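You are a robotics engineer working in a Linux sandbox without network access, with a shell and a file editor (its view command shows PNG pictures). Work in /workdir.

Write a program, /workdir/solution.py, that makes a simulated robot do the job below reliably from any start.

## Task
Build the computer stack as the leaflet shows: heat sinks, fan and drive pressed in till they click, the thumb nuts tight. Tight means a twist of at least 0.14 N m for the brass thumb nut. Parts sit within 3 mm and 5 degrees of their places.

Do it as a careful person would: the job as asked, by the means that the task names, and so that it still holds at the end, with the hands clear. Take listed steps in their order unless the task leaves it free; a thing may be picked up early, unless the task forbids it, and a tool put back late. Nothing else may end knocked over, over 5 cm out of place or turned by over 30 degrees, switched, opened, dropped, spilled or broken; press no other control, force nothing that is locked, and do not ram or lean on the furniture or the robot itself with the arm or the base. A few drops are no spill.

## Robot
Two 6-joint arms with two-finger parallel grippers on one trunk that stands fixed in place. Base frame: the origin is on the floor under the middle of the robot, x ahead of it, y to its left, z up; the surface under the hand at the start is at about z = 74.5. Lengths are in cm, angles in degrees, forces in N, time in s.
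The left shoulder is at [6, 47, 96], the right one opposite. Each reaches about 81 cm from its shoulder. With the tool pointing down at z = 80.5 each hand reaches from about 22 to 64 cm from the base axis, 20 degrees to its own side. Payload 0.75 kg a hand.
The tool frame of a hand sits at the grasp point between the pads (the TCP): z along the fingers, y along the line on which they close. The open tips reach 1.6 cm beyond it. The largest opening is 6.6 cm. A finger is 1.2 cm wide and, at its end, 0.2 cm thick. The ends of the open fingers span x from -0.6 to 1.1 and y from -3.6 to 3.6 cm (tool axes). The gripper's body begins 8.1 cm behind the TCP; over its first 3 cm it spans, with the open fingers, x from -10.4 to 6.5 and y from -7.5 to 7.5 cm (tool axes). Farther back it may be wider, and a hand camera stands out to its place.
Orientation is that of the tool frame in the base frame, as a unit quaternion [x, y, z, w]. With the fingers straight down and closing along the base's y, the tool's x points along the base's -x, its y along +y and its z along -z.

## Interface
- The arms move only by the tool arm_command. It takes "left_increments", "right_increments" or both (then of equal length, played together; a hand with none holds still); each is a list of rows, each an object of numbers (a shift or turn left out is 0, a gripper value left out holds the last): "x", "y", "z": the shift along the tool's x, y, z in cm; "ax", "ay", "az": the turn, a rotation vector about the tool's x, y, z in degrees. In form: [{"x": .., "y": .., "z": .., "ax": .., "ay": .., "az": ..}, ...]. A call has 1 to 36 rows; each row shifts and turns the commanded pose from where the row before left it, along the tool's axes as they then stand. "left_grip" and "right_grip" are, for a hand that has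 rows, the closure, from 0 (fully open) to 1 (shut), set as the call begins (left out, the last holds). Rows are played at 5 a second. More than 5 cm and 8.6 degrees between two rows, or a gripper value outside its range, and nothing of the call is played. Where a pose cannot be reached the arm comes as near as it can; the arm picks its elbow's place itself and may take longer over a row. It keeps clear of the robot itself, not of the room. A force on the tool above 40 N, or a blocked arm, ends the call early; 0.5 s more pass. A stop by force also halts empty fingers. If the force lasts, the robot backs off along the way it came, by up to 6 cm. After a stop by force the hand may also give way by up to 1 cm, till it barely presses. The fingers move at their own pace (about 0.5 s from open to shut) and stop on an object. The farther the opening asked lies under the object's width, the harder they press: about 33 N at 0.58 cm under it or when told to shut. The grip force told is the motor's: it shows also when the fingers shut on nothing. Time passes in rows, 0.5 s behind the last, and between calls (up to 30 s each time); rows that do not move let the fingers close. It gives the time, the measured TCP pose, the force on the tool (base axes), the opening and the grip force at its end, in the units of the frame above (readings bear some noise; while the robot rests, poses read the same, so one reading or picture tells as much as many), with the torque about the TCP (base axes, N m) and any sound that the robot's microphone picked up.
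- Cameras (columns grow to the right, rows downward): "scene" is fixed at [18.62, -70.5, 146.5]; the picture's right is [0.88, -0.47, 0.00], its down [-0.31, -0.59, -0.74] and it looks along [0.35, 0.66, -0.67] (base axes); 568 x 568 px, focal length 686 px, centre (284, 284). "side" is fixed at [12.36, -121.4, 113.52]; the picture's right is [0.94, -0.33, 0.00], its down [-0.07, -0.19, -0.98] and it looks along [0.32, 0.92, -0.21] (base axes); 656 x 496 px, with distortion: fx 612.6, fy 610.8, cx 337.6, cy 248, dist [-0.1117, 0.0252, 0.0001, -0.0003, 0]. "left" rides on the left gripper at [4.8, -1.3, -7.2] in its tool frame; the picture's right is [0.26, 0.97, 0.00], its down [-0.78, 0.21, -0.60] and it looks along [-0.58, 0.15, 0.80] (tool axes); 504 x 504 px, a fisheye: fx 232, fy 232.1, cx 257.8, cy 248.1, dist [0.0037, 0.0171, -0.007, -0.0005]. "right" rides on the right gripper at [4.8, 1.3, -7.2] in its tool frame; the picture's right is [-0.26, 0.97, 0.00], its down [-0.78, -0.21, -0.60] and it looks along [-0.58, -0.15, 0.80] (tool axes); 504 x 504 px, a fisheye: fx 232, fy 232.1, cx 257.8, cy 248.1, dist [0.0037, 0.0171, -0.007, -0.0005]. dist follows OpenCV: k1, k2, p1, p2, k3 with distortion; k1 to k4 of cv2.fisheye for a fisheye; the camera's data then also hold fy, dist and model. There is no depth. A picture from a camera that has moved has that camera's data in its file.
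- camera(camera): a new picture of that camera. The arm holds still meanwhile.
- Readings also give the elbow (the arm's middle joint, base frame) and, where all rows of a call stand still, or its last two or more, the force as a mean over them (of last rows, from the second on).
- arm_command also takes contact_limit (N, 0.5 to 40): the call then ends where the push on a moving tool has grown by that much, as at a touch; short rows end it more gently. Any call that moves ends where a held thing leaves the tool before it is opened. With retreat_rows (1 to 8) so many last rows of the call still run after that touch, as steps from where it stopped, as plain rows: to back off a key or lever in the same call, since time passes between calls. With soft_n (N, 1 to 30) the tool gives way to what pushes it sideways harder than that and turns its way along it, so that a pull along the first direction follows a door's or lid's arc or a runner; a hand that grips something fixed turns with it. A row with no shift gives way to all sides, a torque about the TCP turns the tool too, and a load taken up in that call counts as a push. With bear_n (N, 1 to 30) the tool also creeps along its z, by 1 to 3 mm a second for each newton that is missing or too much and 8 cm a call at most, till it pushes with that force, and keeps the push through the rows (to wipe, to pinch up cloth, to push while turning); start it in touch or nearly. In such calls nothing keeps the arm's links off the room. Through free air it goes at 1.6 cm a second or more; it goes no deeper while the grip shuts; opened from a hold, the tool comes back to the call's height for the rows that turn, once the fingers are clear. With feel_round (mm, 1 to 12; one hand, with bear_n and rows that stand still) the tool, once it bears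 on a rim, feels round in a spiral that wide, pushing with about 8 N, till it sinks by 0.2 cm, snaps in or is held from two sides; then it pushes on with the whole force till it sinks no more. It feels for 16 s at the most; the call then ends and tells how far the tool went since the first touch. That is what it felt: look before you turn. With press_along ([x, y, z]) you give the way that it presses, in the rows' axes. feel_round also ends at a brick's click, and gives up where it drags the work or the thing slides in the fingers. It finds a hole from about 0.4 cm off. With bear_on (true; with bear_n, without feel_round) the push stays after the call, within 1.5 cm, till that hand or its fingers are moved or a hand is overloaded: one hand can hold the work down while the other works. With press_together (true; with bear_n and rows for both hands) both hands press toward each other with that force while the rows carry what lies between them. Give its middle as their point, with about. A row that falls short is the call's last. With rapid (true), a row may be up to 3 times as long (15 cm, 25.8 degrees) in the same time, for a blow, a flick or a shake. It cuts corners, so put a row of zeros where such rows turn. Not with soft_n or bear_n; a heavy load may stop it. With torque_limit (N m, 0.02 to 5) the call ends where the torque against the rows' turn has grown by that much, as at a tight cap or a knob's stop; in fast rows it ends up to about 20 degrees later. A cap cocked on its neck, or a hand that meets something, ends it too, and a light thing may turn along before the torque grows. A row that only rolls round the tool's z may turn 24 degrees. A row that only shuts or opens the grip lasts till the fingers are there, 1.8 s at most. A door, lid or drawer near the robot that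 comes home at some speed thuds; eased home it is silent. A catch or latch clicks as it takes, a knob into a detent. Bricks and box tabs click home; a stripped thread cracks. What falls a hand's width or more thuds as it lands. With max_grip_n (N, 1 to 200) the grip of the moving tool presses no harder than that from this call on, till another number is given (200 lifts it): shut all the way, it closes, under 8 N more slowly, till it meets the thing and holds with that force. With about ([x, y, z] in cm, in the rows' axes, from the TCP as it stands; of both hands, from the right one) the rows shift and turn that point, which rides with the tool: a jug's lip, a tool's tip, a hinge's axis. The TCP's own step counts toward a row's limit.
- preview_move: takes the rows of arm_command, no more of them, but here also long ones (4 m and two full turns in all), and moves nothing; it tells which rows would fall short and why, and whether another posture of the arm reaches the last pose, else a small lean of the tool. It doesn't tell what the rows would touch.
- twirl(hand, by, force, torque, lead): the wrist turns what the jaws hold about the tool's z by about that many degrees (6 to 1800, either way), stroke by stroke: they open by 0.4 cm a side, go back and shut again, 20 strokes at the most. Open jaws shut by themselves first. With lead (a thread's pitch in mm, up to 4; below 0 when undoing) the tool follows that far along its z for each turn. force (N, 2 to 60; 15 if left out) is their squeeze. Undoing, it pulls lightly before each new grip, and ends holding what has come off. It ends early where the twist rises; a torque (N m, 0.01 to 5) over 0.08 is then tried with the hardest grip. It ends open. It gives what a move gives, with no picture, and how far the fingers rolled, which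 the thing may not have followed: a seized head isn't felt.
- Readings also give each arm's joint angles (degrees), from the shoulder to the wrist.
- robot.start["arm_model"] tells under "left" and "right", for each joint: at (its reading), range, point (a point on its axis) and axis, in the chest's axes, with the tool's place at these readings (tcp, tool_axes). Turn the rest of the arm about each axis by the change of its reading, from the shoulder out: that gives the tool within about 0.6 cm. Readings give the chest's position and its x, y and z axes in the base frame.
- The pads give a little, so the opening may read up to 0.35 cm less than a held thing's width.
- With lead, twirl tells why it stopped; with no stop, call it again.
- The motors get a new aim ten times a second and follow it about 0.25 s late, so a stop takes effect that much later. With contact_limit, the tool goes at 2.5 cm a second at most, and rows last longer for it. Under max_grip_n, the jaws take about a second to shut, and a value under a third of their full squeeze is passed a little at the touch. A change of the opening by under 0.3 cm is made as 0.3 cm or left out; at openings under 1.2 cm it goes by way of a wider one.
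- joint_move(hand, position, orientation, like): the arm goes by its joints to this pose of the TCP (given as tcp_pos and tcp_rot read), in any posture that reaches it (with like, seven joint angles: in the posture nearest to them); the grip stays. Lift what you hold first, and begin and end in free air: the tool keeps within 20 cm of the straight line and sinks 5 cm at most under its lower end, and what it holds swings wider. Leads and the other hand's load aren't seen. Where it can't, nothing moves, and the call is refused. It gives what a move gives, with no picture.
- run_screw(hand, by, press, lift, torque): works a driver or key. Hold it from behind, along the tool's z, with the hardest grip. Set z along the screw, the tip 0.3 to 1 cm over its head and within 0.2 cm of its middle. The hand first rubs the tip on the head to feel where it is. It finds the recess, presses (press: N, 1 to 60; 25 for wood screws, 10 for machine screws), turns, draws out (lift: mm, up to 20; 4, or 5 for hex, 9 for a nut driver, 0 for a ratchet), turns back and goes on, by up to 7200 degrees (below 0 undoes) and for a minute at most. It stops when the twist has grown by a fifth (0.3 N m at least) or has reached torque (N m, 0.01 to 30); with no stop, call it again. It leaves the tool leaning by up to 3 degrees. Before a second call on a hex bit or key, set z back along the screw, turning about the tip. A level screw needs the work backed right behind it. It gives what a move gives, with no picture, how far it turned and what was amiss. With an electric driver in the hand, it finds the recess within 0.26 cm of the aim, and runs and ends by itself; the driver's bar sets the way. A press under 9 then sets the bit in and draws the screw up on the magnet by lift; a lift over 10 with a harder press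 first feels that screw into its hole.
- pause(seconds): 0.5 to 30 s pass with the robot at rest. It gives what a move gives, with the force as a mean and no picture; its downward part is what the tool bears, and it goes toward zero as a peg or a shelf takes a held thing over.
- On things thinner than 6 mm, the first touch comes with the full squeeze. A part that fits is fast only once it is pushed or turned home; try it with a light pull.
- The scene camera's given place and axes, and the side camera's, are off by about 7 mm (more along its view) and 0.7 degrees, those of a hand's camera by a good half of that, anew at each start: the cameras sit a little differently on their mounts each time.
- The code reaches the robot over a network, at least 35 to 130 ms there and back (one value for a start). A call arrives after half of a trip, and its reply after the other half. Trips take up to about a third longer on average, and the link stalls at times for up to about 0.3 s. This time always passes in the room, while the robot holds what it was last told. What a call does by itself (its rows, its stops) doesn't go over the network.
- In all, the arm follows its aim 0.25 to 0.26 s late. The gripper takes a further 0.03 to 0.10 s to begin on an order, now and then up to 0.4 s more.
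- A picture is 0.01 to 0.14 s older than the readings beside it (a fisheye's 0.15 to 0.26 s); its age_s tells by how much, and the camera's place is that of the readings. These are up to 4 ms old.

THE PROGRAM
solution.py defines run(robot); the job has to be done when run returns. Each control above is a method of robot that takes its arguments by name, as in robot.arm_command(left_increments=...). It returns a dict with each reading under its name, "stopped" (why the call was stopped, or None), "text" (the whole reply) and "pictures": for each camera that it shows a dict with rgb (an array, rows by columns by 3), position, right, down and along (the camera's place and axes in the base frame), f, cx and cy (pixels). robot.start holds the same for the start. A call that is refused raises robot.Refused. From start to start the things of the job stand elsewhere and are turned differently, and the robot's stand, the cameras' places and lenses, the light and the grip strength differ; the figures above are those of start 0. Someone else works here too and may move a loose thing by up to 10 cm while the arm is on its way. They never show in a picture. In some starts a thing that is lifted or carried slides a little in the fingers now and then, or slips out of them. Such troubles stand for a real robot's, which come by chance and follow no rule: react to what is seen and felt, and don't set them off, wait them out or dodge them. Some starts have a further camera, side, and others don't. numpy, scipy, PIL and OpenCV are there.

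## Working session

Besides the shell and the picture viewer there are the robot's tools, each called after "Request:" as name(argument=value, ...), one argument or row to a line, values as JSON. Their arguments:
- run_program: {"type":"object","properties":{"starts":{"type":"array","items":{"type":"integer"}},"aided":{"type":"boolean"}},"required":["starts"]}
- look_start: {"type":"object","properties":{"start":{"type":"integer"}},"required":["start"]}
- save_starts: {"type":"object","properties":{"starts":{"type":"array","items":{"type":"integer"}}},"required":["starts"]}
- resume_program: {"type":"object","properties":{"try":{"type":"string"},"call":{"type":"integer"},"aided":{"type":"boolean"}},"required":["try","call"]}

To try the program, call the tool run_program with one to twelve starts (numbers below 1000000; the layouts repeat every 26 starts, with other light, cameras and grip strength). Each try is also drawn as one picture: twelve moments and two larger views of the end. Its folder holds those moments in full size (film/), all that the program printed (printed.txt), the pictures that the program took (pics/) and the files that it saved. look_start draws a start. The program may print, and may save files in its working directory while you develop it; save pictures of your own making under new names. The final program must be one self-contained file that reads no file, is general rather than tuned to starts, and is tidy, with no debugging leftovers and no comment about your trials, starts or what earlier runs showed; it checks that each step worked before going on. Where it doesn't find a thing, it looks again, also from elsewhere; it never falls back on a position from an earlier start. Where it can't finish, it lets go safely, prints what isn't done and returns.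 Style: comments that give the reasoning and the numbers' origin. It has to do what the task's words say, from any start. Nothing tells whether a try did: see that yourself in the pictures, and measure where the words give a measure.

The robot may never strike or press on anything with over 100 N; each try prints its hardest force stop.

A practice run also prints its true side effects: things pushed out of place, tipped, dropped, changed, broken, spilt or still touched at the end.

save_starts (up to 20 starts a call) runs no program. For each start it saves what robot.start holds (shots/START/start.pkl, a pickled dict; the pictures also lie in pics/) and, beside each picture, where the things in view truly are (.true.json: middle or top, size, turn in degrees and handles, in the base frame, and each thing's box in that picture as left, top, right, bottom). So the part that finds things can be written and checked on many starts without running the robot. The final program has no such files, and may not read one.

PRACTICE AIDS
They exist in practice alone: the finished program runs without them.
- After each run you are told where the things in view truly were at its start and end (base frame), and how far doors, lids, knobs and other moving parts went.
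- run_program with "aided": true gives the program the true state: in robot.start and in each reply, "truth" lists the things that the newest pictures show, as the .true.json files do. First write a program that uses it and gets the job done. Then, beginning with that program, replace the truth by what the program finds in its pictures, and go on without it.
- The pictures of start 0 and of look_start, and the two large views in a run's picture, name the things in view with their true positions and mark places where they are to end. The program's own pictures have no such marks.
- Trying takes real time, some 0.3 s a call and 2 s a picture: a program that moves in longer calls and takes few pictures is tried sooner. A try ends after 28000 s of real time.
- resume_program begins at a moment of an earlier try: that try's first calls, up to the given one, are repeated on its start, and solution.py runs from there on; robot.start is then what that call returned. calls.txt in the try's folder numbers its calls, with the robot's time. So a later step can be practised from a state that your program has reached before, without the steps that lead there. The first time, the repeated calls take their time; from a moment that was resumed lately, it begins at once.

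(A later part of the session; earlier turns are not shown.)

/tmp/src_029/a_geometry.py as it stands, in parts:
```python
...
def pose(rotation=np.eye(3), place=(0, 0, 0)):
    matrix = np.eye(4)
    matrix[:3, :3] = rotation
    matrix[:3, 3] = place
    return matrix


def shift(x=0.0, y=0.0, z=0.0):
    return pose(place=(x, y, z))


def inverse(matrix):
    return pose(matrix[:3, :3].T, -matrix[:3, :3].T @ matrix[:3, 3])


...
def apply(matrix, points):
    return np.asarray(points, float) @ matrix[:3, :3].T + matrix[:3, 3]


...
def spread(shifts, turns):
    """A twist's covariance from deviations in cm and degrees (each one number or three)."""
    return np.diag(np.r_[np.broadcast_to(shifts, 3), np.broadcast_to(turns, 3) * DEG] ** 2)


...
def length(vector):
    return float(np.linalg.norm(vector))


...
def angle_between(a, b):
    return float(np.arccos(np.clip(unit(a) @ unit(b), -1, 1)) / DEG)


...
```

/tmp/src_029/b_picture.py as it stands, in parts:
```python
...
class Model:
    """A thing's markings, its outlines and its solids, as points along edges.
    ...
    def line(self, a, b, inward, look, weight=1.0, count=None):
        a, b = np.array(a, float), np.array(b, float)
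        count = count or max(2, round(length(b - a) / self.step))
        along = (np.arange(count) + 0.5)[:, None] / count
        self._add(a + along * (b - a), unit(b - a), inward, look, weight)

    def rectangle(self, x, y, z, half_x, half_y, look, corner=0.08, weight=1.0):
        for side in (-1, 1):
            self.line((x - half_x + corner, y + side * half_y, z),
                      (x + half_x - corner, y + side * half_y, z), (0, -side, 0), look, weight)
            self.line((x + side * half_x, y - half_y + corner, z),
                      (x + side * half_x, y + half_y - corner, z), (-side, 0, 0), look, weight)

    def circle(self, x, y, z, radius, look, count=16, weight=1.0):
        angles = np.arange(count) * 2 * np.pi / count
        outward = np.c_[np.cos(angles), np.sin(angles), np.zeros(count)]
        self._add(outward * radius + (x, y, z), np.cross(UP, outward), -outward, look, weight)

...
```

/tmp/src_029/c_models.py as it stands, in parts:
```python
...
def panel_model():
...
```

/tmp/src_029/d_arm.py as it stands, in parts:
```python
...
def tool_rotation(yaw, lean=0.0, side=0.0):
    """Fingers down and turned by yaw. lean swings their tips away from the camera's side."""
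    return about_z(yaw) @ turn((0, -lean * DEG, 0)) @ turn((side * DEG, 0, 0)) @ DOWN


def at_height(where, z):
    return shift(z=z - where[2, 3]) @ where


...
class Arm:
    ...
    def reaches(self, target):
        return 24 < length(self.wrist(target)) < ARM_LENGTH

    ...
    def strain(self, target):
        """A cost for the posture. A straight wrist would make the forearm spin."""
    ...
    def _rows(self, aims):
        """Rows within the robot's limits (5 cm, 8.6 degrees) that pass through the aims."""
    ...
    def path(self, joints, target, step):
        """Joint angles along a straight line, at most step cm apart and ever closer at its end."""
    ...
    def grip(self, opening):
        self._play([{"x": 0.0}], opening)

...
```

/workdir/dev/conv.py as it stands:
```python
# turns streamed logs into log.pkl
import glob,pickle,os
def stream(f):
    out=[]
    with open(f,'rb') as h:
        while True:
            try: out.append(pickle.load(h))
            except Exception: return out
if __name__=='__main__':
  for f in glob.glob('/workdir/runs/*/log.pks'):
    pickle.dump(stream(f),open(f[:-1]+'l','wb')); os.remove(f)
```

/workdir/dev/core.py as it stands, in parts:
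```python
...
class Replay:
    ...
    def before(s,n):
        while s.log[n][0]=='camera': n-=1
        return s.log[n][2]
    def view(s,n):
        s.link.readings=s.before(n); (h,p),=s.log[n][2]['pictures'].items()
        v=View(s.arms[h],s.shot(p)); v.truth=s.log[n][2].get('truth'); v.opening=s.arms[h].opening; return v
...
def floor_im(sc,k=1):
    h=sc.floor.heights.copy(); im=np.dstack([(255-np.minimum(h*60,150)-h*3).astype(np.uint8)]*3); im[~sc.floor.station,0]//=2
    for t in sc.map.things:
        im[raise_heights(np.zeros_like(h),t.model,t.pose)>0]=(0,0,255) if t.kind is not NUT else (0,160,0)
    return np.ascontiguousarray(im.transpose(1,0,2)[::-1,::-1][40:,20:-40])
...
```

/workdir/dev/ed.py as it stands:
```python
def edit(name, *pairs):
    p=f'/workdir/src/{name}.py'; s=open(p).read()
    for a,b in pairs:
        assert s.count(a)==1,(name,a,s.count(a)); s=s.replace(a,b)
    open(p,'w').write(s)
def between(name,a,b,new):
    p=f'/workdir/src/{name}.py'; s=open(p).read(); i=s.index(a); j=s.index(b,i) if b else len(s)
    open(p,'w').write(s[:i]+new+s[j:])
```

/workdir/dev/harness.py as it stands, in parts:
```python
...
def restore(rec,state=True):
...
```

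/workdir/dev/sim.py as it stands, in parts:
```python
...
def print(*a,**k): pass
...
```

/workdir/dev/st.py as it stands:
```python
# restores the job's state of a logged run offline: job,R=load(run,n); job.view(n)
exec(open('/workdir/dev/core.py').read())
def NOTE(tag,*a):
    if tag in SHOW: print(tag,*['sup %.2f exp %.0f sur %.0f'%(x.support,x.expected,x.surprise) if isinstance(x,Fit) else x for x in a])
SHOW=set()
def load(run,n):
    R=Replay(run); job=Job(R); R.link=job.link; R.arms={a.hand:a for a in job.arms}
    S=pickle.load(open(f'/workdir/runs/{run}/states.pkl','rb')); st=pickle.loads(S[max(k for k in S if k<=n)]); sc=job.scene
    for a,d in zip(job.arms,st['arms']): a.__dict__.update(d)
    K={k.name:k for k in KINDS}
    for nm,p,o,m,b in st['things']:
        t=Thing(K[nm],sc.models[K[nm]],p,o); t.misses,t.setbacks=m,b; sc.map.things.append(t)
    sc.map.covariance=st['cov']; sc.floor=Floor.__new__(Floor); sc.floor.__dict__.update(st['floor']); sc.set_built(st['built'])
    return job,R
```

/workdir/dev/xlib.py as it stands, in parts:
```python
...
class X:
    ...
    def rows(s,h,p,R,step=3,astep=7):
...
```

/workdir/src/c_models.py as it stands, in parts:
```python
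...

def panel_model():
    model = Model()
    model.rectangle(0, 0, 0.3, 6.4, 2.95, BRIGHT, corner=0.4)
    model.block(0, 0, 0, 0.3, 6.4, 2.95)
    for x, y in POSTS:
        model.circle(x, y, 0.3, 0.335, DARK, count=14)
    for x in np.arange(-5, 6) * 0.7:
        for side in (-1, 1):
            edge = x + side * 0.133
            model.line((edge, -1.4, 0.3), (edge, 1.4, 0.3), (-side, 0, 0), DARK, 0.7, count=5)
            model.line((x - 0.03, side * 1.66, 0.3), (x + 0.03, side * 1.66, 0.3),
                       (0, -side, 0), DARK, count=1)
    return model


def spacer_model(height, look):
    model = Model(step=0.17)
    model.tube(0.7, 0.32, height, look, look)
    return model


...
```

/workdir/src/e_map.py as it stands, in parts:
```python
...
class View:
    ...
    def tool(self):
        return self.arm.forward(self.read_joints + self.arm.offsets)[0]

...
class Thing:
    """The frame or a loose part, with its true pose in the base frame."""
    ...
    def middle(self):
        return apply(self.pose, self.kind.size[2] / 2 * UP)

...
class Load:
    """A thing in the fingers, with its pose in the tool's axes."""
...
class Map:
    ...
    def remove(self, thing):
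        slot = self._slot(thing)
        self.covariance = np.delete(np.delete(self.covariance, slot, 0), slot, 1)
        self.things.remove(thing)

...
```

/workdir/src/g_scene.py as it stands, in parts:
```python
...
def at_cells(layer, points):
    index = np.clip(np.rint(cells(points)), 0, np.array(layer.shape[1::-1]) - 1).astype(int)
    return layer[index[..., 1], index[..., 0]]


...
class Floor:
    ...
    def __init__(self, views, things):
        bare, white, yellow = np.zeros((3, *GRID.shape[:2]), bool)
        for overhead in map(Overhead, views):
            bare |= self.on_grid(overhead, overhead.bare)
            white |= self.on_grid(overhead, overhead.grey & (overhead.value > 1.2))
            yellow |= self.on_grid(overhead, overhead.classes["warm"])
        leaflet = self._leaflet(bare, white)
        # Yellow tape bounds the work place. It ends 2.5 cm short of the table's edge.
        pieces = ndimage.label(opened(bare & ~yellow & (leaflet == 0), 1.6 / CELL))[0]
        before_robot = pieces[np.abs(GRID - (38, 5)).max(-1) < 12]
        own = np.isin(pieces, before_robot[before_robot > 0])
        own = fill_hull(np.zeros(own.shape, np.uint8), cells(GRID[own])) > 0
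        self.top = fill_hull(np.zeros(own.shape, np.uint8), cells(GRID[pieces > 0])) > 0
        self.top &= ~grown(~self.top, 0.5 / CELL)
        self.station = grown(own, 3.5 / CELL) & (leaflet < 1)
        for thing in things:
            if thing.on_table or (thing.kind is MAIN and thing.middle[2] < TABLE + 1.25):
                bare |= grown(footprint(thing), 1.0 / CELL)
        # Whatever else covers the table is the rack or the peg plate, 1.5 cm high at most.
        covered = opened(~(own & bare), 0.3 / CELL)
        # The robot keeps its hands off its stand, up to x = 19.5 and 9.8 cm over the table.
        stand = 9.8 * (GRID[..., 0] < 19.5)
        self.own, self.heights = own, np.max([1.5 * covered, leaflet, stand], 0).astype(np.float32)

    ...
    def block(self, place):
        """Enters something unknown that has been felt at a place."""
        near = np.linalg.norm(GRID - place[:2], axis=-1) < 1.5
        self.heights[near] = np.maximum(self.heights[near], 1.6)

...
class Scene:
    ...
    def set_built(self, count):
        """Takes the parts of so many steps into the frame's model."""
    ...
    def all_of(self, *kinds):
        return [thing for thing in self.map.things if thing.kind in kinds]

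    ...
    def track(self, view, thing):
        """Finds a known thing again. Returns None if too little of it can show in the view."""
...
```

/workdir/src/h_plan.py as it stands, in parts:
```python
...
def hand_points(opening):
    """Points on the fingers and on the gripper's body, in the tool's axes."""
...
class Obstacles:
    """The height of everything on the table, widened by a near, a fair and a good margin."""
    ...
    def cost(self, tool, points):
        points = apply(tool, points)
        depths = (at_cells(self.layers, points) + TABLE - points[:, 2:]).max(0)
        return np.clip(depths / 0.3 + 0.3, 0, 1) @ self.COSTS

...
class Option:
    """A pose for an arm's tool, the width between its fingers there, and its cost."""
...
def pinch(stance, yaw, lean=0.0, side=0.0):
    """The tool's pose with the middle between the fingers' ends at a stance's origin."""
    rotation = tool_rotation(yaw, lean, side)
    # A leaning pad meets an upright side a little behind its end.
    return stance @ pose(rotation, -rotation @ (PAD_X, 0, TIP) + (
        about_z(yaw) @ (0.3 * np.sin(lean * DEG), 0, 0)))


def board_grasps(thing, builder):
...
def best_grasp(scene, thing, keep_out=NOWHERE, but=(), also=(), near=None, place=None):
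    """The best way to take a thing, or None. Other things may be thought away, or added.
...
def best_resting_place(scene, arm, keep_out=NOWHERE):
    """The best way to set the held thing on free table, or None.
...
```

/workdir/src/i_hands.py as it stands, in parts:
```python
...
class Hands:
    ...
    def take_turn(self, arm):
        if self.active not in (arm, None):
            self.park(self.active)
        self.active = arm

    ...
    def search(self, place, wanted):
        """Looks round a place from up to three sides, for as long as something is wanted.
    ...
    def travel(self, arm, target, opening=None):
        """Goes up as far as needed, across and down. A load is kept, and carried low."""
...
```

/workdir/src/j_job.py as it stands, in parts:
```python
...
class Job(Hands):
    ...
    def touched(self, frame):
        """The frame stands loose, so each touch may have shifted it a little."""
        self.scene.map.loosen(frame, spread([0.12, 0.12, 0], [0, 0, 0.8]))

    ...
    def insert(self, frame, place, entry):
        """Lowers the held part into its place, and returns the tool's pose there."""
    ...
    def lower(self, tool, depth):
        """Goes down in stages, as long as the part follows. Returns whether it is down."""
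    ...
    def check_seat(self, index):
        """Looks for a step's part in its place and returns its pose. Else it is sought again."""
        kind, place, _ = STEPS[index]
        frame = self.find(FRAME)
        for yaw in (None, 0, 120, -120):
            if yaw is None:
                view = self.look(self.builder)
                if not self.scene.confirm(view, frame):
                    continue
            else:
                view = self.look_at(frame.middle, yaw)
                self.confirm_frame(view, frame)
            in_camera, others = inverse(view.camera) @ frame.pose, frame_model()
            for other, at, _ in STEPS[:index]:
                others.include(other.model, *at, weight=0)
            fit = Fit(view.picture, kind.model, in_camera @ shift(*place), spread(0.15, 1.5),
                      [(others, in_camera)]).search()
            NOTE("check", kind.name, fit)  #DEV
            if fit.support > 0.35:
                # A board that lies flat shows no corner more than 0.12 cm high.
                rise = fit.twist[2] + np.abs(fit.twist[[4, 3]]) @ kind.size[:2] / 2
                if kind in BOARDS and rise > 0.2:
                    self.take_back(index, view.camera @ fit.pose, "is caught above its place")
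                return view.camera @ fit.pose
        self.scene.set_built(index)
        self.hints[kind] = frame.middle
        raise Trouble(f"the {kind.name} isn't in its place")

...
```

Request:
resume_program(
  try="029_start66",
  call=557,
  aided=true,
)

```text
start 66: the program ran to its end; ended at 1283 s after 251 calls; force stops 0; side effects: none; picture: runs/031_start66/film.png
truly, at the start (base frame, cm): stack frame middle [36.7, 8.0, 78.2], turned 105.0 degrees; main board middle [28.2, 28.1, 76.8], turned 0.0 degrees; add-on board middle [39.9, 31.1, 76.2], turned -89.0 degrees; vented top panel middle [49.1, 31.2, 75.8], turned -89.0 degrees; long spacer middle [53.9, -0.1, 76.0], turned -70.0 degrees; short spacer middle [37.4, -3.0, 75.6], turned 22.0 degrees; long spacer middle [27.5, 8.1, 76.0], turned 164.0 degrees; short spacer middle [61.7, -22.3, 75.6], turned -85.0 degrees; long spacer middle [49.3, -0.3, 76.0], turned 105.0 degrees; short spacer middle [37.4, -10.1, 75.6], turned 119.0 degrees; long spacer middle [38.8, -29.0, 76.0], turned -36.0 degrees; short spacer middle [44.8, -16.5, 76.2], turned 132.0 degrees; large heat sink middle [32.3, -18.5, 75.3], turned 138.0 degrees; small heat sink middle [25.6, -27.4, 75.2], turned 108.0 degrees; small fan middle [53.3, 5.4, 75.1], turned -170.0 degrees; finned drive middle [52.5, 17.0, 75.1], turned 20.0 degrees
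truly, at the end (base frame, cm): stack frame middle [36.5, 7.9, 78.2], turned 107.0 degrees; main board middle [36.4, 7.9, 77.1], turned 107.0 degrees; add-on board middle [36.5, 7.9, 79.1], turned 107.0 degrees; vented top panel middle [36.6, 7.8, 81.1], turned -73.0 degrees; long spacer middle [32.7, 12.6, 77.1], turned 145.0 degrees; short spacer middle [40.3, 3.2, 79.8], turned -132.0 degrees; long spacer middle [40.2, 3.2, 77.1], turned 137.0 degrees; short spacer middle [32.7, 12.6, 79.8], turned 161.0 degrees; long spacer middle [36.1, 1.9, 77.1], turned 123.0 degrees; short spacer middle [36.9, 13.9, 79.8], turned -101.0 degrees; short spacer middle [36.1, 1.8, 79.8], turned 134.0 degrees; large heat sink middle [35.8, 6.6, 77.3], turned -72.0 degrees; small fan middle [37.2, 5.7, 79.3], turned -163.0 degrees; finned drive middle [35.7, 10.5, 79.3], turned -73.0 degrees; brass thumb nut middle [26.9, -19.0, 75.1], turned -148.0 degrees; brass thumb nut middle [47.9, 9.9, 75.1], turned -124.0 degrees
(0, 0, 0) the top panel again [(81.1, 0)]
(0.8, 0, 0) the top panel again [(81.1, 0)]
(-0.8, 0, 0) the top panel again [(81.1, 0)]
(0, 0.09, 0) the top panel is caught above its place [(81.1, 0)]
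(0, -0.09, 0) the top panel is caught above its place [(81.1, 0)]
(0, 0, 0.09) the top panel is caught above its place [(81.1, 0)]
(0, 0, -0.09) the top panel is caught above its place [(81.1, 0)]
(0.6, 0.05, 0.06) the top panel again [(81.1, 0)]
(-0.6, -0.05, 0.06) the top panel is caught above its place [(81.1, 0)]
(0, 0, 0) the top panel is caught above its place [(81.1, 0)]
calls 809 sim 1281 real 552 cpu 58 mem 185
```

```bash
cd /workdir && grep -E "check|gap|track frame" runs/031_start66/notes.txt | cut -c1-140; echo; grep -hE "check top" runs/029*/notes.txt runs/02[6-8]*/notes.txt | cut -c1-140
```

```text
568 t955 track frame sup 0.58 exp 533 sur 1 True
575 t970 gap top panel -0.06 0.17
580 t974 track frame sup 0.60 exp 407 sur 6 True
580 t974 check top panel sup 0.53 exp 247 sur 1 [-0.07 -0.08 -0.05][-0.2 -0.3  0. ]
583 t977 track frame sup 0.87 exp 124 sur 1 True
591 t987 track frame sup 0.57 exp 530 sur 1 True
598 t1002 gap top panel -0.04 0.17
603 t1006 track frame sup 0.60 exp 407 sur 8 True
603 t1006 check top panel sup 0.52 exp 246 sur 1 [-0.07 -0.07 -0.04][-0.1 -0.2 -0. ]
606 t1009 track frame sup 0.86 exp 124 sur 1 True
614 t1019 track frame sup 0.58 exp 533 sur 1 True
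621 t1035 gap top panel -0.02 0.17
626 t1039 track frame sup 0.58 exp 407 sur 2 True
626 t1039 check top panel sup 0.52 exp 235 sur 0 [-0.01 -0.03 -0.02][ 0.1 -0.2 -0.4]
629 t1042 track frame sup 0.80 exp 124 sur 6 True
637 t1052 track frame sup 0.58 exp 502 sur 1 True
646 t1070 gap top panel -0.04 0.17
651 t1074 track frame sup 0.62 exp 407 sur 4 True
651 t1074 check top panel sup 0.47 exp 269 sur 6 [0.06 0.06 0.25][-0.3 -2.4  0.9]
654 t1076 track frame sup 0.85 exp 93 sur 1 True
665 t1089 track frame sup 0.60 exp 531 sur 2 True
672 t1104 gap top panel -0.05 0.17
677 t1109 track frame sup 0.61 exp 407 sur 4 True
677 t1109 check top panel sup 0.46 exp 275 sur 10 [0.07 0.19 0.28][-0.4 -3.1 -0.3]
689 t1121 track frame sup 0.57 exp 492 sur 3 True
699 t1139 gap top panel -0.02 0.17
704 t1144 track frame sup 0.65 exp 407 sur 1 True
704 t1144 check top panel sup 0.51 exp 273 sur 5 [0.08 0.07 0.23][ 0.1 -2.2  0.6]
715 t1155 track frame sup 0.61 exp 566 sur 6 True
723 t1171 gap top panel -0.01 0.17
728 t1175 track frame sup 0.61 exp 407 sur 3 True
728 t1175 check top panel sup 0.51 exp 252 sur 3 [0.07 0.   0.17][-0.2 -1.7  0.3]
731 t1177 track frame sup 0.85 exp 95 sur 1 True
741 t1189 track frame sup 0.59 exp 510 sur 2 True
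751 t1207 gap top panel -0.02 0.17
756 t1211 track frame sup 0.60 exp 407 sur 2 True
756 t1211 check top panel sup 0.53 exp 241 sur 0 [-0.05 -0.02 -0.02][-0.1 -0.2 -0.4]
759 t1214 track frame sup 0.86 exp 124 sur 2 True
768 t1226 track frame sup 0.58 exp 511 sur 1 True
778 t1244 gap top panel -0.07 0.17
783 t1248 track frame sup 0.63 exp 407 sur 1 True
783 t1248 check top panel sup 0.47 exp 267 sur 7 [0.07 0.08 0.24][-0.9 -2.7  0.8]
786 t1250 track frame sup 0.85 exp 87 sur 1 True
794 t1260 track frame sup 0.58 exp 523 sur 1 True
802 t1277 gap top panel -0.04 0.17
807 t1281 track frame sup 0.60 exp 407 sur 6 True
807 t1281 check top panel sup 0.45 exp 275 sur 10 [0.04 0.19 0.28][-0.5 -3.2 -0.5]

657 t1122 check top panel sup 0.62 exp 236 sur 1 [0.03 0.02 0.08][-0.1  0.9  0.1]
969 t1807 check top panel sup 0.79 exp 236 sur 0 [0.01 0.04 0.  ][-0.   0.1 -0. ]
587 t1021 check top panel sup 0.65 exp 235 sur 0 [ 0.01  0.01 -0.04][-0.2  0.  -0. ]
483 t814 check top panel sup 0.74 exp 235 sur 0 [-0.03 -0.    0.  ][-0.   0.1 -0. ]
642 t1024 check top panel sup 0.78 exp 238 sur 0 [ 0.01  0.04 -0.  ][-0.6  0.3  0.1]
580 t969 check top panel sup 0.46 exp 277 sur 10 [0.14 0.21 0.31][-0.1 -2.5 -0.2]
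617 t1012 check top panel sup 0.52 exp 271 sur 4 [0.1  0.09 0.17][-0.1 -2.   0.6]
640 t1039 check top panel sup 0.47 exp 276 sur 8 [0.08 0.19 0.26][ 0.  -2.8 -0.4]
670 t1076 check top panel sup 0.52 exp 260 sur 3 [0.09 0.08 0.13][-0.5 -1.8  0.6]
691 t1101 check top panel sup 0.49 exp 271 sur 5 [0.09 0.09 0.18][-0.5 -2.2  0.7]
569 t887 check top panel sup 0.82 exp 235 sur 0 [-0.03  0.01  0.01][-0.5  0.1 -0. ]
646 t1134 check top panel sup 0.73 exp 235 sur 1 [-0.04 -0.    0.03][-0.8  0.6  0.1]
689 t1113 check top panel sup 0.76 exp 235 sur 0 [ 0.01 -0.03 -0.03][ 0.6 -0.1 -0. ]
673 t1172 check top panel sup 0.73 exp 246 sur 5 [-0.05  0.01  0.33][-0.4 -0.3  0. ]
693 t1256 check top panel sup 0.75 exp 235 sur 0 [0.01 0.   0.03][0.  0.4 0.1]
573 t950 check top panel sup 0.74 exp 235 sur 0 [-0.01 -0.   -0.01][-0.  -0.1 -0. ]
534 t882 check top panel sup 0.77 exp 238 sur 0 [0.03 0.04 0.  ][0.5 0.1 0. ]
704 t1168 check top panel sup 0.62 exp 264 sur 3 [-0.04 -0.    0.17][0.  1.8 0.2]
642 t1170 check top panel sup 0.56 exp 273 sur 5 [ 0.05 -0.07  0.31][ 0.3  0.1 -0.3]
557 t968 check top panel sup 0.78 exp 239 sur 0 [ 0.02  0.04 -0.  ][0.2 0.1 0. ]
644 t1195 check top panel sup 0.61 exp 250 sur 2 [-0.04 -0.06  0.15][-0.1  1.2  0.5]
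645 t1069 check top panel sup 0.85 exp 239 sur 0 [ 0.    0.05 -0.01][0.2 0.1 0. ]
601 t965 check top panel sup 0.60 exp 233 sur 0 [-0.01 -0.   -0.04][-0.1  0.1  0. ]
```

```bash
cd /workdir && python dev/conv.py >/dev/null 2>&1; python - <<'E'
import pickle,glob,re
for run in sorted(glob.glob('runs/02[6-9]_*')):
    ns=[(int(l.split()[0]),l.strip()) for l in open(run+'/notes.txt') if 'check top' in l]
    if not ns: continue
    try: log=pickle.load(open(run+'/log.pkl','rb'))
    except Exception as e: print(run,e); continue
    for n,l in ns:
        print(run[5:],l[l.index('sup'):],[(t['centre'][2],t['tilt']) for t in log[n][2].get('truth',[]) if 'panel' in t['name']])
E
python - <<'E'
import cv2,glob,numpy as np
fs=[glob.glob(f'/workdir/runs/031_start66/fits/{n:04d}_check*')[0] for n in (580,651,677,728)]
ims=[cv2.resize(cv2.imread(f),None,fx=1.6,fy=1.6) for f in fs]
H=max(i.shape[0] for i in ims);W=max(i.shape[1] for i in ims)
ims=[np.pad(i,((0,H-i.shape[0]),(0,W-i.shape[1]),(0,0))) for i in ims]
cv2.imwrite('/workdir/v/a.png',np.vstack([np.hstack(ims[:2]),np.hstack(ims[2:])]))
E
```

```text
027_start39 sup 0.73 exp 246 sur 5 [-0.05  0.01  0.33][-0.4 -0.3  0. ] [(81.4, 0)]
027_start46 sup 0.75 exp 235 sur 0 [0.01 0.   0.03][0.  0.4 0.1] [(81.1, 0)]
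027_start47 sup 0.74 exp 235 sur 0 [-0.01 -0.   -0.01][-0.  -0.1 -0. ] [(81.1, 0)]
027_start49 sup 0.77 exp 238 sur 0 [0.03 0.04 0.  ][0.5 0.1 0. ] [(81.1, 0)]
027_start52 sup 0.62 exp 264 sur 3 [-0.04 -0.    0.17][0.  1.8 0.2] [(81.3, 2)]
027_start53 sup 0.56 exp 273 sur 5 [ 0.05 -0.07  0.31][ 0.3  0.1 -0.3] [(81.4, 0)]
027_start55 sup 0.78 exp 239 sur 0 [ 0.02  0.04 -0.  ][0.2 0.1 0. ] [(81.1, 0)]
027_start57 sup 0.61 exp 250 sur 2 [-0.04 -0.06  0.15][-0.1  1.2  0.5] [(81.1, 0)]
027_start58 sup 0.85 exp 239 sur 0 [ 0.    0.05 -0.01][0.2 0.1 0. ] [(81.1, 0)]
027_start59 sup 0.60 exp 233 sur 0 [-0.01 -0.   -0.04][-0.1  0.1  0. ] [(81.1, 0)]
029_start56 sup 0.62 exp 236 sur 1 [0.03 0.02 0.08][-0.1  0.9  0.1] [(81.1, 0)]
029_start60 sup 0.79 exp 236 sur 0 [0.01 0.04 0.  ][-0.   0.1 -0. ] [(81.1, 0)]
029_start61 sup 0.65 exp 235 sur 0 [ 0.01  0.01 -0.04][-0.2  0.  -0. ] [(81.1, 0)]
029_start62 sup 0.74 exp 235 sur 0 [-0.03 -0.    0.  ][-0.   0.1 -0. ] [(81.1, 0)]
029_start64 sup 0.78 exp 238 sur 0 [ 0.01  0.04 -0.  ][-0.6  0.3  0.1] [(81.1, 0)]
029_start66 sup 0.46 exp 277 sur 10 [0.14 0.21 0.31][-0.1 -2.5 -0.2] [(81.1, 0)]
029_start66 sup 0.52 exp 271 sur 4 [0.1  0.09 0.17][-0.1 -2.   0.6] [(81.1, 0)]
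029_start66 sup 0.47 exp 276 sur 8 [0.08 0.19 0.26][ 0.  -2.8 -0.4] [(81.1, 0)]
029_start66 sup 0.52 exp 260 sur 3 [0.09 0.08 0.13][-0.5 -1.8  0.6] [(81.1, 0)]
029_start66 sup 0.49 exp 271 sur 5 [0.09 0.09 0.18][-0.5 -2.2  0.7] [(81.1, 0)]
029_start67 sup 0.82 exp 235 sur 0 [-0.03  0.01  0.01][-0.5  0.1 -0. ] [(81.1, 0)]
029_start68 sup 0.73 exp 235 sur 1 [-0.04 -0.    0.03][-0.8  0.6  0.1] [(81.1, 0)]
029_start69 sup 0.76 exp 235 sur 0 [ 0.01 -0.03 -0.03][ 0.6 -0.1 -0. ] [(81.1, 0)]
```

View /workdir/v/a.png

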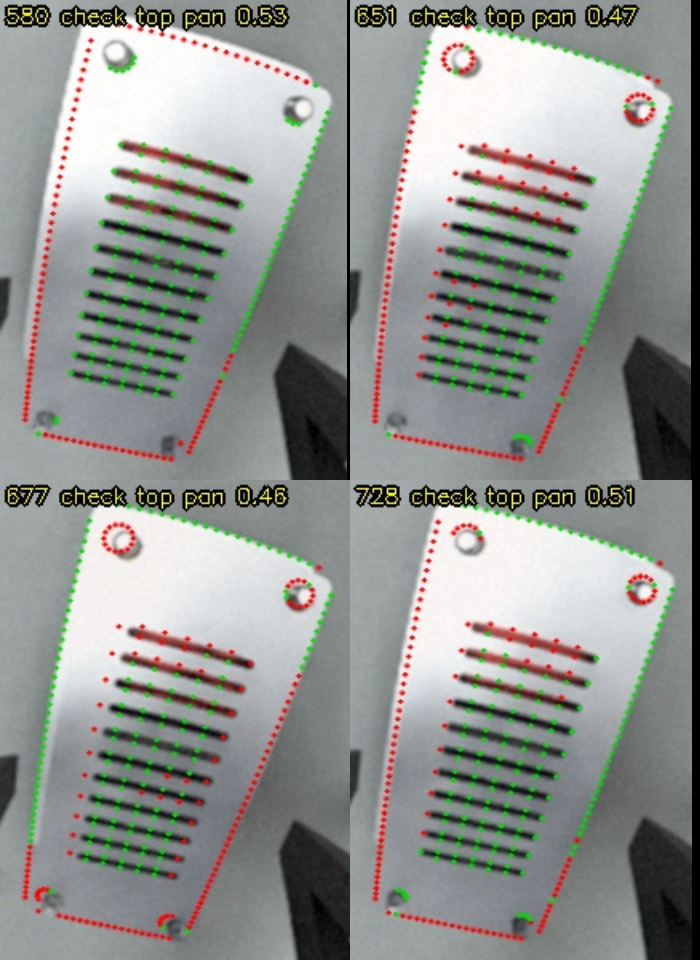

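```bash
cd /workdir && cat > /tmp/d3.py <<'E'
exec(open('/workdir/dev/st.py').read())
inner=panel_model(); print(inner.points.shape)
keep=(np.abs(inner.points[:,0])<4)&(np.abs(inner.points[:,1])<2); inner.points=inner.points[keep]
for run in sorted(glob.glob('/workdir/runs/02[7-9]_*')):
    ns=[int(l.split()[0]) for l in open(run+'/notes.txt') if 'check top' in l]
    run=os.path.basename(run)
    for n in ns:
        job,R=load(run,n-1); sc=job.scene; sc.set_built(15); fr=sc.all_of(FRAME)[0]
        for t in sc.all_of(PANEL): sc.map.remove(t)
        job.touched(fr); v=R.view(n); sc.track(v,fr)
        ic=inverse(v.camera)@fr.pose; out=[]
        for m,d in ((PANEL.model,spread(.05,.4)),(PANEL.model,spread(.15,1.5)),(inner,spread(.15,1.5))):
            f=Fit(v.picture,m,ic@shift(*STEPS[14][1]),d).search(); rise=f.twist[2]+np.abs(f.twist[[4,3]])@PANEL.size[:2]/2
            out.append('%.2f r%.2f'%(f.support,rise))
        print(run,n,out,[(t['centre'][2],t['tilt']) for t in v.truth if 'panel' in t['name']])
E
python /tmp/d3.py
```

```text
(324, 13)
027_start39 673 ['0.67 r0.26', '0.73 r0.38', '0.97 r0.34'] [(81.4, 0)]
027_start46 693 ['0.72 r0.06', '0.72 r0.07', '0.98 r0.05'] [(81.1, 0)]
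027_start47 573 ['0.73 r-0.01', '0.73 r-0.01', '0.91 r-0.01'] [(81.1, 0)]
027_start49 534 ['0.74 r0.04', '0.74 r0.04', '0.95 r-0.01'] [(81.1, 0)]
027_start52 704 ['0.60 r0.30', '0.62 r0.39', '0.93 r0.26'] [(81.3, 2)]
027_start53 642 ['0.52 r0.20', '0.56 r0.33', '0.95 r0.23'] [(81.4, 0)]
027_start55 557 ['0.74 r0.02', '0.74 r0.02', '0.94 r0.00'] [(81.1, 0)]
027_start57 644 ['0.63 r0.00', '0.59 r0.28', '0.94 r-0.02'] [(81.1, 0)]
027_start58 645 ['0.82 r0.00', '0.82 r0.01', '0.95 r-0.02'] [(81.1, 0)]
027_start59 601 ['0.60 r-0.03', '0.60 r-0.01', '0.87 r-0.04'] [(81.1, 0)]
029_start56 657 ['0.60 r0.15', '0.61 r0.20', '0.87 r-0.03'] [(81.1, 0)]
029_start60 969 ['0.77 r0.03', '0.77 r0.05', '0.94 r0.03'] [(81.1, 0)]
029_start61 587 ['0.66 r-0.02', '0.66 r-0.02', '0.94 r-0.01'] [(81.1, 0)]
029_start62 483 ['0.73 r0.00', '0.73 r0.01', '0.98 r0.00'] [(81.1, 0)]
029_start64 642 ['0.74 r0.02', '0.74 r0.04', '0.92 r0.01'] [(81.1, 0)]
029_start66 580 ['0.53 r0.01', '0.53 r0.02', '0.92 r-0.03'] [(81.1, 0)]
029_start66 617 ['0.50 r0.07', '0.51 r0.40', '0.92 r-0.05'] [(81.1, 0)]
029_start66 640 ['0.55 r0.01', '0.55 r0.01', '0.92 r-0.04'] [(81.1, 0)]
029_start66 670 ['0.56 r-0.02', '0.56 r0.00', '0.93 r-0.04'] [(81.1, 0)]
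029_start66 691 ['0.55 r-0.01', '0.47 r0.27', '0.92 r-0.04'] [(81.1, 0)]
029_start67 569 ['0.78 r0.01', '0.79 r0.03', '0.96 r0.04'] [(81.1, 0)]
029_start68 646 ['0.72 r0.05', '0.72 r0.09', '0.90 r-0.02'] [(81.1, 0)]
029_start69 689 ['0.73 r-0.03', '0.73 r-0.01', '0.96 r0.01'] [(81.1, 0)]
```

```bash
cd /workdir && python - <<'E'
import glob,re,numpy as np
for k,sz in (('main board',(8.8,5.8)),('add-on board',(12.8,5.9))):
    out=[]
    for f in glob.glob('runs/02[6-9]_*/notes.txt'):
        for l in open(f):
            m=re.search('check '+k+r' sup (\S+) exp \S+ sur \S+ \[(.*?)\]\[(.*?)\]',l)
            if m:
                t=np.array(m[2].split(),float); r=np.radians(np.array(m[3].split(),float)); out.append(t[2]+abs(r[1])*sz[0]/2+abs(r[0])*sz[1]/2)
    print(k,np.sort(out).round(2))
import sys; sys.path.insert(0,'dev')
from ed import *
between('c_models',"def panel_model():","def spacer_model",'''def slots_model():
    """The panel's slots. Over the frame's plate, which is as white, they show better than it."""
    model = Model()
    for x, side in product(np.arange(-5, 6) * 0.7, (-1, 1)):
        edge = x + side * 0.133
        model.line((edge, -1.4, 0.3), (edge, 1.4, 0.3), (-side, 0, 0), DARK, 0.7, count=5)
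        model.line((x - 0.03, side * 1.66, 0.3), (x + 0.03, side * 1.66, 0.3),
                   (0, -side, 0), DARK, count=1)
    return model


def panel_model():
    model = slots_model()
    model.rectangle(0, 0, 0.3, 6.4, 2.95, BRIGHT, corner=0.4)
    model.block(0, 0, 0, 0.3, 6.4, 2.95)
    for x, y in POSTS:
        model.circle(x, y, 0.3, 0.335, DARK, count=14)
    return model


''')
edit('j_job',("""            fit = Fit(view.picture, kind.model, in_camera @ shift(*place), spread(0.15, 1.5),
                      [(others, in_camera)]).search()
""","""            fit = Fit(view.picture, slots_model() if kind is PANEL else kind.model,
                      in_camera @ shift(*place), spread(0.15, 1.5), [(others, in_camera)]).search()
"""),("rise > 0.2:","rise > 0.17:"))
E
```

```text
main board [-0.04 -0.02 -0.01 -0.01  0.    0.    0.01  0.01  0.01  0.02  0.03  0.03
  0.03  0.03  0.04  0.04  0.04  0.05  0.05  0.05  0.06]
add-on board [-0.05 -0.04 -0.04 -0.02 -0.02 -0.02 -0.02 -0.02 -0.01 -0.01 -0.01 -0.01
 -0.01 -0.   -0.   -0.    0.01  0.01  0.01  0.02]
```

```bash
cd /workdir && cat > /tmp/d4.py <<'E'
exec(open('/workdir/dev/st.py').read())
job,R=load('029_start63',60); job.link.readings=R.before(50); sc=job.scene
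m=sc.all_of(MAIN)[0]; print(m.middle,angle_between(m.pose[:3,2],UP))
t0=time.time(); g=best_grasp(sc,m,place=STEPS[0][1]); print(g and (g.width,g.cost,angle_between(g.tool[:3,2],-UP)),time.time()-t0)
job,R=load('029_start54',480); job.link.readings=R.before(474); sc=job.scene
for t in sc.all_of(SHORT_SPACER):
    t0=time.time(); g=best_grasp(sc,t); print(t.middle,t.lying,g and (g.arm.hand,g.width,g.cost,angle_between(g.tool[:3,2],-UP)),time.time()-t0)
    if g and t.lying:
        a=g.arm; a.load=Load(t,inverse(g.tool)@t.pose,g.width); sc.map.remove(t); print(a.load.lean,a.load.pose)
        t0=time.time(); sp=best_resting_place(sc,a); print(sp.cost,sp.tool,sp.tool@a.load.pose,time.time()-t0)
        t2=sc.map.add(Thing(t.kind,t.model,sp.tool@a.load.pose,True),spread(.1,1)); g=best_grasp(sc,t2); print(g.arm.hand,g.cost,angle_between(g.tool[:3,2],-UP))
        a=g.arm; a.load=Load(t2,inverse(g.tool)@t2.pose,g.width); sc.map.remove(t2); print(a.load.lean); sp=best_resting_place(sc,a); print(sp.cost,sp.tool@a.load.pose)
E
python /tmp/d4.py
```

```text
[25.27 12.03 76.83] 30.9215963373821
None 0.36079978942871094
[35.25  7.53 75.2 ] True ('left', np.float64(1.4), np.float64(35.45319064503172), 5.000000001309936) 0.06180310249328613
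85.0163862152084 [[-0.09  0.   -1.    1.44]
 [ 0.    1.   -0.    0.  ]
 [ 1.   -0.   -0.09  1.58]
 [ 0.    0.    0.    1.  ]]
0.06710293822852997 [[-0.67  0.74 -0.06 40.32]
 [ 0.74  0.67  0.06 12.65]
 [ 0.09  0.   -1.   76.65]
 [ 0.    0.    0.    1.  ]] [[ 0.    0.74  0.67 39.26]
 [ 0.    0.67 -0.74 13.82]
 [-1.    0.   -0.   75.2 ]
 [ 0.    0.    0.    1.  ]] 0.32668471336364746
left 11.988525526882707 30.000000000198483
60.01638621526454
0.9735901761176752 [[ 0.87 -0.5  -0.   41.5 ]
 [ 0.5   0.87  0.   13.  ]
 [-0.    0.    1.   74.5 ]
 [ 0.    0.    0.    1.  ]]
```

```bash
cd /workdir && cat > /tmp/d5.py <<'E'
exec(open('/workdir/dev/st.py').read())
job,R=load('029_start63',60); job.link.readings=R.before(50); sc=job.scene
sc.floor.heights[(sc.floor.heights>9.7)&(sc.floor.heights<9.9)&(GRID[...,0]>=19.5)]=1.5
m=sc.all_of(MAIN)[0]; print(m.pose, apply(m.pose,(-.85,-2.1,.95)))
ob=Obstacles(sc,(m,)); rows=[]
for o in board_grasps(m,job.builder):
    p=apply(o.tool,hand_points(o.opening)); low=p[p[:,2]<TABLE+9.8+.1]
    rows.append((o.cost+ob.cost(o.tool,hand_points(o.opening))+job.builder.strain(o.tool),o.cost,ob.cost(o.tool,hand_points(o.opening)),job.builder.strain(o.tool),o.width,job.builder.reaches(o.tool),low[:,0].min(),angle_between(o.tool[:3,2],-UP)))
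for r in sorted(rows)[:12]: print(np.array(r))
g=best_grasp(sc,m); print(g and g.cost); g=best_grasp(sc,m,place=STEPS[0][1]); print(g and g.cost)
E
python /tmp/d5.py
```

```text
[[ 0.72  0.59 -0.36 25.58]
 [-0.69  0.62 -0.37 12.35]
 [ 0.01  0.51  0.86 76.1 ]
 [ 0.    0.    0.    1.  ]] [23.39 11.27 75.83]
[47.42  1.55 45.5   0.37  1.6   1.    9.64 30.92]
[47.63  1.55 45.5   0.58  1.6   1.    6.29 30.92]
[48.4   2.59 45.5   0.31  1.6   1.   10.77 31.75]
[48.55  2.6  45.5   0.46  1.6   1.    8.69 31.93]
[48.63  2.59 45.5   0.54  1.6   1.    8.21 31.75]
[48.73  2.6  45.5   0.63  1.6   1.    5.6  31.93]
[49.01  3.17 45.5   0.34  1.6   1.   11.33 25.92]
[49.24  3.17 45.5   0.56  1.6   1.    7.98 25.92]
[49.47  3.71 45.5   0.26  1.6   1.   12.62 34.28]
[49.57  3.67 45.5   0.4   1.6   1.    9.21 35.92]
[49.73  3.71 45.5   0.51  1.6   1.    8.95 34.28]
[49.77  3.67 45.5   0.6   1.6   1.    5.86 35.92]
None
None
--
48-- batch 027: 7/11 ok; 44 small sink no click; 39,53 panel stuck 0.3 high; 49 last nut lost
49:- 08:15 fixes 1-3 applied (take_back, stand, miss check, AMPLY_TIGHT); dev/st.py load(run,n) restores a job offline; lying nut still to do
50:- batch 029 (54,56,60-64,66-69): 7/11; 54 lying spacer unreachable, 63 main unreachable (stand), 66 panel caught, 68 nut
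```

```bash
cd /workdir && cat >> /tmp/d5.py <<'E'
print('--')
for o in board_grasps(m,job.builder):
    if o.width>2 and angle_between(o.tool[:3,2],-UP)<8:
        p=apply(o.tool,hand_points(o.opening)); d=at_cells(ob.layers,p)[:,0]+TABLE-p[:,2]; k=d.argmax()
        print('%.0f'%angle_between(o.tool[:3,2],-UP),o.tool[:3,0],p[k],d[k],at_cells(ob.heights,p[k]),job.builder.reaches(o.tool),job.builder.strain(o.tool))
print([(t.kind.name,t.middle.round(1)) for t in sc.map.things if length(t.middle-m.middle)<12])
cv2.imwrite('/workdir/v/a.png',cv2.resize(floor_im(sc),None,fx=2,fy=2,interpolation=0))
E
python /tmp/d5.py | sed -n '/^--/,$p'
```

```text
--
5 [-0.69 -0.72  0.02] [19.53 13.56 77.37] 6.9269067886728095 0.0 True 0.30615925425617646
1 [-0.69 -0.72  0.02] [19.39 13.56 78.34] 5.960489616970847 0.0 True 0.2970760557785764
5 [-0.69 -0.72  0.02] [19.57 13.4  78.71] 5.589150084129059 0.0 True 0.3087749256219055
7 [-0.68 -0.72 -0.12] [19.49 13.28 77.62] 6.680290095608839 0.0 True 0.3930236576435304
7 [0.68 0.72 0.12] [19.59 13.07 77.11] 7.191894978148909 0.0 True 0.23255037315659216
5 [ 0.69  0.72 -0.02] [19.57 13.1  78.1 ] 6.204214210393886 0.0 True 0.21987709737262953
1 [ 0.69  0.72 -0.02] [19.43 13.22 77.74] 6.5550302237133735 0.0 True 0.19502844095555286
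5 [ 0.69  0.72 -0.02] [19.62 13.27 76.9 ] 7.402009598883367 0.0 True 0.19039674894650127
[('main board', array([25.3, 12. , 76.8]))]
```

```bash
cd /workdir && sed -i 's/up to x = 19.5 and/up to x = 18.5 and/; s/GRID\[..., 0\] < 19.5/GRID[..., 0] < 18.5/' src/g_scene.py && sed -i 's/>=19.5/>=18.5/' /tmp/d5.py && python /tmp/d5.py | sed -n '5,7p;17,18p'; echo "exec(open('/workdir/dev/harness.py').read())" > solution.py
```

```text
[14.63 13.02  1.5   0.11  1.6   1.   19.56 30.41]
[14.93 13.02  1.5   0.41  1.6   1.   19.55 30.41]
[15.18 13.36  1.5   0.32  4.8   1.   19.05 14.69]
14.62882191720472
14.985538563671547
```

```bash
cd /workdir && python /tmp/d5.py | sed -n '/^--/,$p'
```

```text
--
5 [-0.69 -0.72  0.02] [18.53 14.01 79.29] 5.008586912196819 0.0 True 0.30615925425617646
1 [-0.69 -0.72  0.02] [18.42 13.93 80.54] 3.758388656307659 0.0 True 0.2970760557785764
5 [-0.69 -0.72  0.02] [18.44 13.72 81.82] 2.483667540158663 0.0 True 0.3087749256219055
7 [-0.68 -0.72 -0.12] [18.41 13.42 79.55] 4.748324714065205 0.0 True 0.3930236576435304
7 [0.68 0.72 0.12] [18.42 12.98 78.81] 5.488908115958736 0.0 True 0.23255037315659216
5 [ 0.69  0.72 -0.02] [18.59 13.08 80.17] 4.127671619930325 0.0 True 0.21987709737262953
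1 [ 0.69  0.72 -0.02] [18.32 13.32 79.75] 4.546899364990821 9.8 True 0.19502844095555286
5 [ 0.69  0.72 -0.02] [18.51 13.47 78.63] 5.669922905020016 0.0 True 0.19039674894650127
[('main board', array([25.3, 12. , 76.8]))]
```

```bash
cd /workdir && cat > solution.py <<'E'
RESUME=('029_start63',50)
exec(open('/workdir/dev/harness.py').read())
def experiment(rec):
    job=restore(rec); sc=job.scene; arm=job.builder
    sc.floor.heights[(sc.floor.heights>9.7)&(sc.floor.heights<9.9)]=1.5
    m=sc.all_of(MAIN)[0]
    job.take_turn(arm); job.travel(arm,pose(DOWN,(30,12,92)),6.0)
    def probe(tool,op):
        keep=arm.command.copy(); rows=arm._rows([at_height(tool,92),tool]); arm.command=keep
        if len(rows)>36: return 'long'
        r=rec.preview_move(left_increments=rows); return r['text'].replace('\n',' | ')[:230]
    shown=0
    for op in (6.0,2.8):
      arm.grip(op)
      for yaw,lean in ((0,0),(45,0),(90,0),(0,20),(0,40),(180,-30)):
        for x in np.arange(30,12,-1.):
            tool=pose(tool_rotation(yaw,lean),(x,12,77.3)); t=probe(tool,op)
            if not shown: print(t); shown=t
            if 'short' in t and 'none' not in t.lower() and t[:30]!=shown[:30]:
                p=apply(tool,hand_points(op)); print(op,yaw,lean,x,[round(p[p[:,2]<z][:,0].min(),1) for z in (78,80,82,84.3,88)],t); break
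E
```

```text
(no output)
```

Request:
resume_program(
  try="029_start63",
  call=50,
  aided=true,
)

```text
start 63: the program ran to its end; ended at 141 s after 78 calls; force stops 0; side effects: none; picture: runs/032_start63/film.png
truly, at the start (base frame, cm): stack frame middle [43.3, 10.3, 78.2], turned -74.0 degrees; main board middle [25.0, 12.1, 76.7], turned -43.0 degrees; add-on board middle [38.0, 28.8, 76.2], turned -89.0 degrees; vented top panel middle [47.2, 29.0, 75.8], turned -89.0 degrees; long spacer middle [59.0, -3.6, 76.0], turned -115.0 degrees; short spacer middle [28.5, -1.1, 75.6], turned -167.0 degrees; long spacer middle [55.5, -2.0, 76.0], turned -134.0 degrees; short spacer middle [56.8, 6.4, 75.6], turned 0.0 degrees; long spacer middle [63.4, -8.9, 76.0], turned 20.0 degrees; short spacer middle [25.8, -19.1, 75.6], turned -150.0 degrees; long spacer middle [36.9, -22.9, 76.0], turned 73.0 degrees; short spacer middle [41.3, -3.4, 75.6], turned -99.0 degrees; large heat sink middle [30.4, -8.7, 75.3], turned 165.0 degrees; small heat sink middle [57.4, -25.3, 75.2], turned 75.0 degrees; small fan middle [26.8, 13.7, 75.1], turned -116.0 degrees; finned drive middle [58.2, 18.2, 75.1], turned 56.0 degrees
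truly, at the end (base frame, cm): stack frame middle [41.5, 12.5, 78.2], turned -74.0 degrees; main board middle [25.0, 12.1, 76.7], turned -43.0 degrees; add-on board middle [38.0, 28.8, 76.2], turned -89.0 degrees; vented top panel middle [47.2, 29.0, 75.8], turned -89.0 degrees; long spacer middle [59.0, -3.6, 76.0], turned -115.0 degrees; short spacer middle [28.5, -1.1, 75.6], turned -167.0 degrees; long spacer middle [55.5, -2.0, 76.0], turned -134.0 degrees; short spacer middle [56.8, 6.4, 75.6], turned 0.0 degrees; long spacer middle [63.4, -8.9, 76.0], turned 20.0 degrees; short spacer middle [25.8, -19.1, 75.6], turned -150.0 degrees; long spacer middle [36.9, -22.9, 76.0], turned 73.0 degrees; short spacer middle [41.3, -3.4, 75.6], turned -99.0 degrees; large heat sink middle [30.4, -8.7, 75.3], turned 165.0 degrees; small heat sink middle [57.4, -25.3, 75.2], turned 75.0 degrees; small fan middle [26.8, 13.7, 75.1], turned -116.0 degrees; finned drive middle [58.2, 18.2, 75.1], turned 56.0 degrees
64(12.7)] left hand would fall short: row 9 (row 9: the arm would meet the robot's body; short by 3.7 cm and 0.0 degrees; another posture of the arm reaches the last pose)
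6.0 180 -30 30.0 [np.float64(28.6), np.float64(16.9), np.float64(16.9), np.float64(15.0), np.float64(13.0)] left hand would fall short: row 26 (row 26: the arm would meet the robot's body; short by 3.2 cm and 0.0 degrees; no clear posture reaches the last pose from here; it does with the tool turned by [0.0, 15.0, 0.0] degrees about the
2.8 0 0 20.0 [np.float64(18.8), np.float64(18.4), np.float64(18.0), np.float64(17.8), np.float64(13.5)] left hand would fall short: row 7 (row 7: the arm would meet the robot's body; short by 2.4 cm and 0.0 degrees; no clear posture reaches the last pose from here; it does with the tool turned by [-11.0, 11.0, 0.0] degrees about the
2.8 45 0 22.0 [np.float64(19.3), np.float64(18.5), np.float64(17.7), np.float64(17.3), np.float64(12.1)] left hand would fall short: row 10 (row 10: the arm would meet the robot's body; short by 2.4 cm and 0.0 degrees; no clear posture reaches the last pose from here; it does with the tool turned by [-11.0, 11.0, 0.0] degrees about t
2.8 90 0 21.0 [np.float64(18.5), np.float64(17.6), np.float64(17.0), np.float64(16.6), np.float64(13.5)] left hand would fall short: row 15 (row 15: the arm would meet the robot's body; short by 3.7 cm and 0.0 degrees; no clear posture reaches the last pose from here; it does with the tool turned by [-11.0, 11.0, 0.0] degrees about t
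2.8 0 20 26.0 [np.float64(24.4), np.float64(23.2), np.float64(22.3), np.float64(17.1), np.float64(15.8)] left hand would fall short: row 7 (row 7: the arm would meet the robot's body; short by 1.4 cm and 0.0 degrees; no clear posture reaches the last pose from here; it does with the tool turned by [-10.0, 11.0, -4.0] degrees about th
2.8 0 40 28.0 [np.float64(25.8), np.float64(17.8), np.float64(17.8), np.float64(15.3), np.float64(12.7)] left hand would fall short: row 9 (row 9: the arm would meet the robot's body; short by 3.7 cm and 0.0 degrees; another posture of the arm reaches the last pose)
2.8 180 -30 30.0 [np.float64(28.6), np.float64(16.9), np.float64(16.9), np.float64(15.0), np.float64(13.0)] left hand would fall short: row 26 (row 26: the arm would meet the robot's body; short by 3.2 cm and 0.0 degrees; no clear posture reaches the last pose from here; it does with the tool turned by [0.0, 15.0, 0.0] degrees about the
calls 129 sim 136 real 15 cpu 0 mem 123
```

```bash
cd /workdir && python - <<'E'
import sys; sys.path.insert(0,'dev')
from ed import *
between('h_plan',"        # The board lies too flat for its edges","    else:\n        for yaw, lean, side in product((0, 180), range(-16","""        # The board lies too flat for its edges, so it is taken by its ports: across the
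        # middle one if possible, else across the right one or along all three.
        for x, along, width, cost in ((-0.85, 0, 1.6, 0), (0.75, 0, 1.6, 2), (-0.95, 90, 4.8, 3)):
            for yaw, lean, side in product((0, 180), range(-32, 33, 8), range(-20, 21, 5)):
                tool = pinch(stance @ shift(x, -2.1), along + yaw, lean, side)
                yield Option(builder, tool, width, cost + (abs(lean) + 3 * abs(side)) / 8
                             + angle_between(tool[:3, 2], -UP) / 20)
""")
E
python /tmp/d5.py | sed -n '5,9p;17,18p'; echo "exec(open('/workdir/dev/harness.py').read())" > solution.py
```

```text
[14.63 13.02  1.5   0.11  1.6   1.   19.56 30.41]
[14.76 13.69  0.98  0.09  1.6   1.   19.42 23.86]
[14.93 13.02  1.5   0.41  1.6   1.   19.55 30.41]
[15.05 13.69  0.96  0.39  1.6   1.   19.41 23.86]
[15.13 15.02  0.    0.1   1.6   1.   20.72 30.41]
14.62882191720472
14.985538563671547
```

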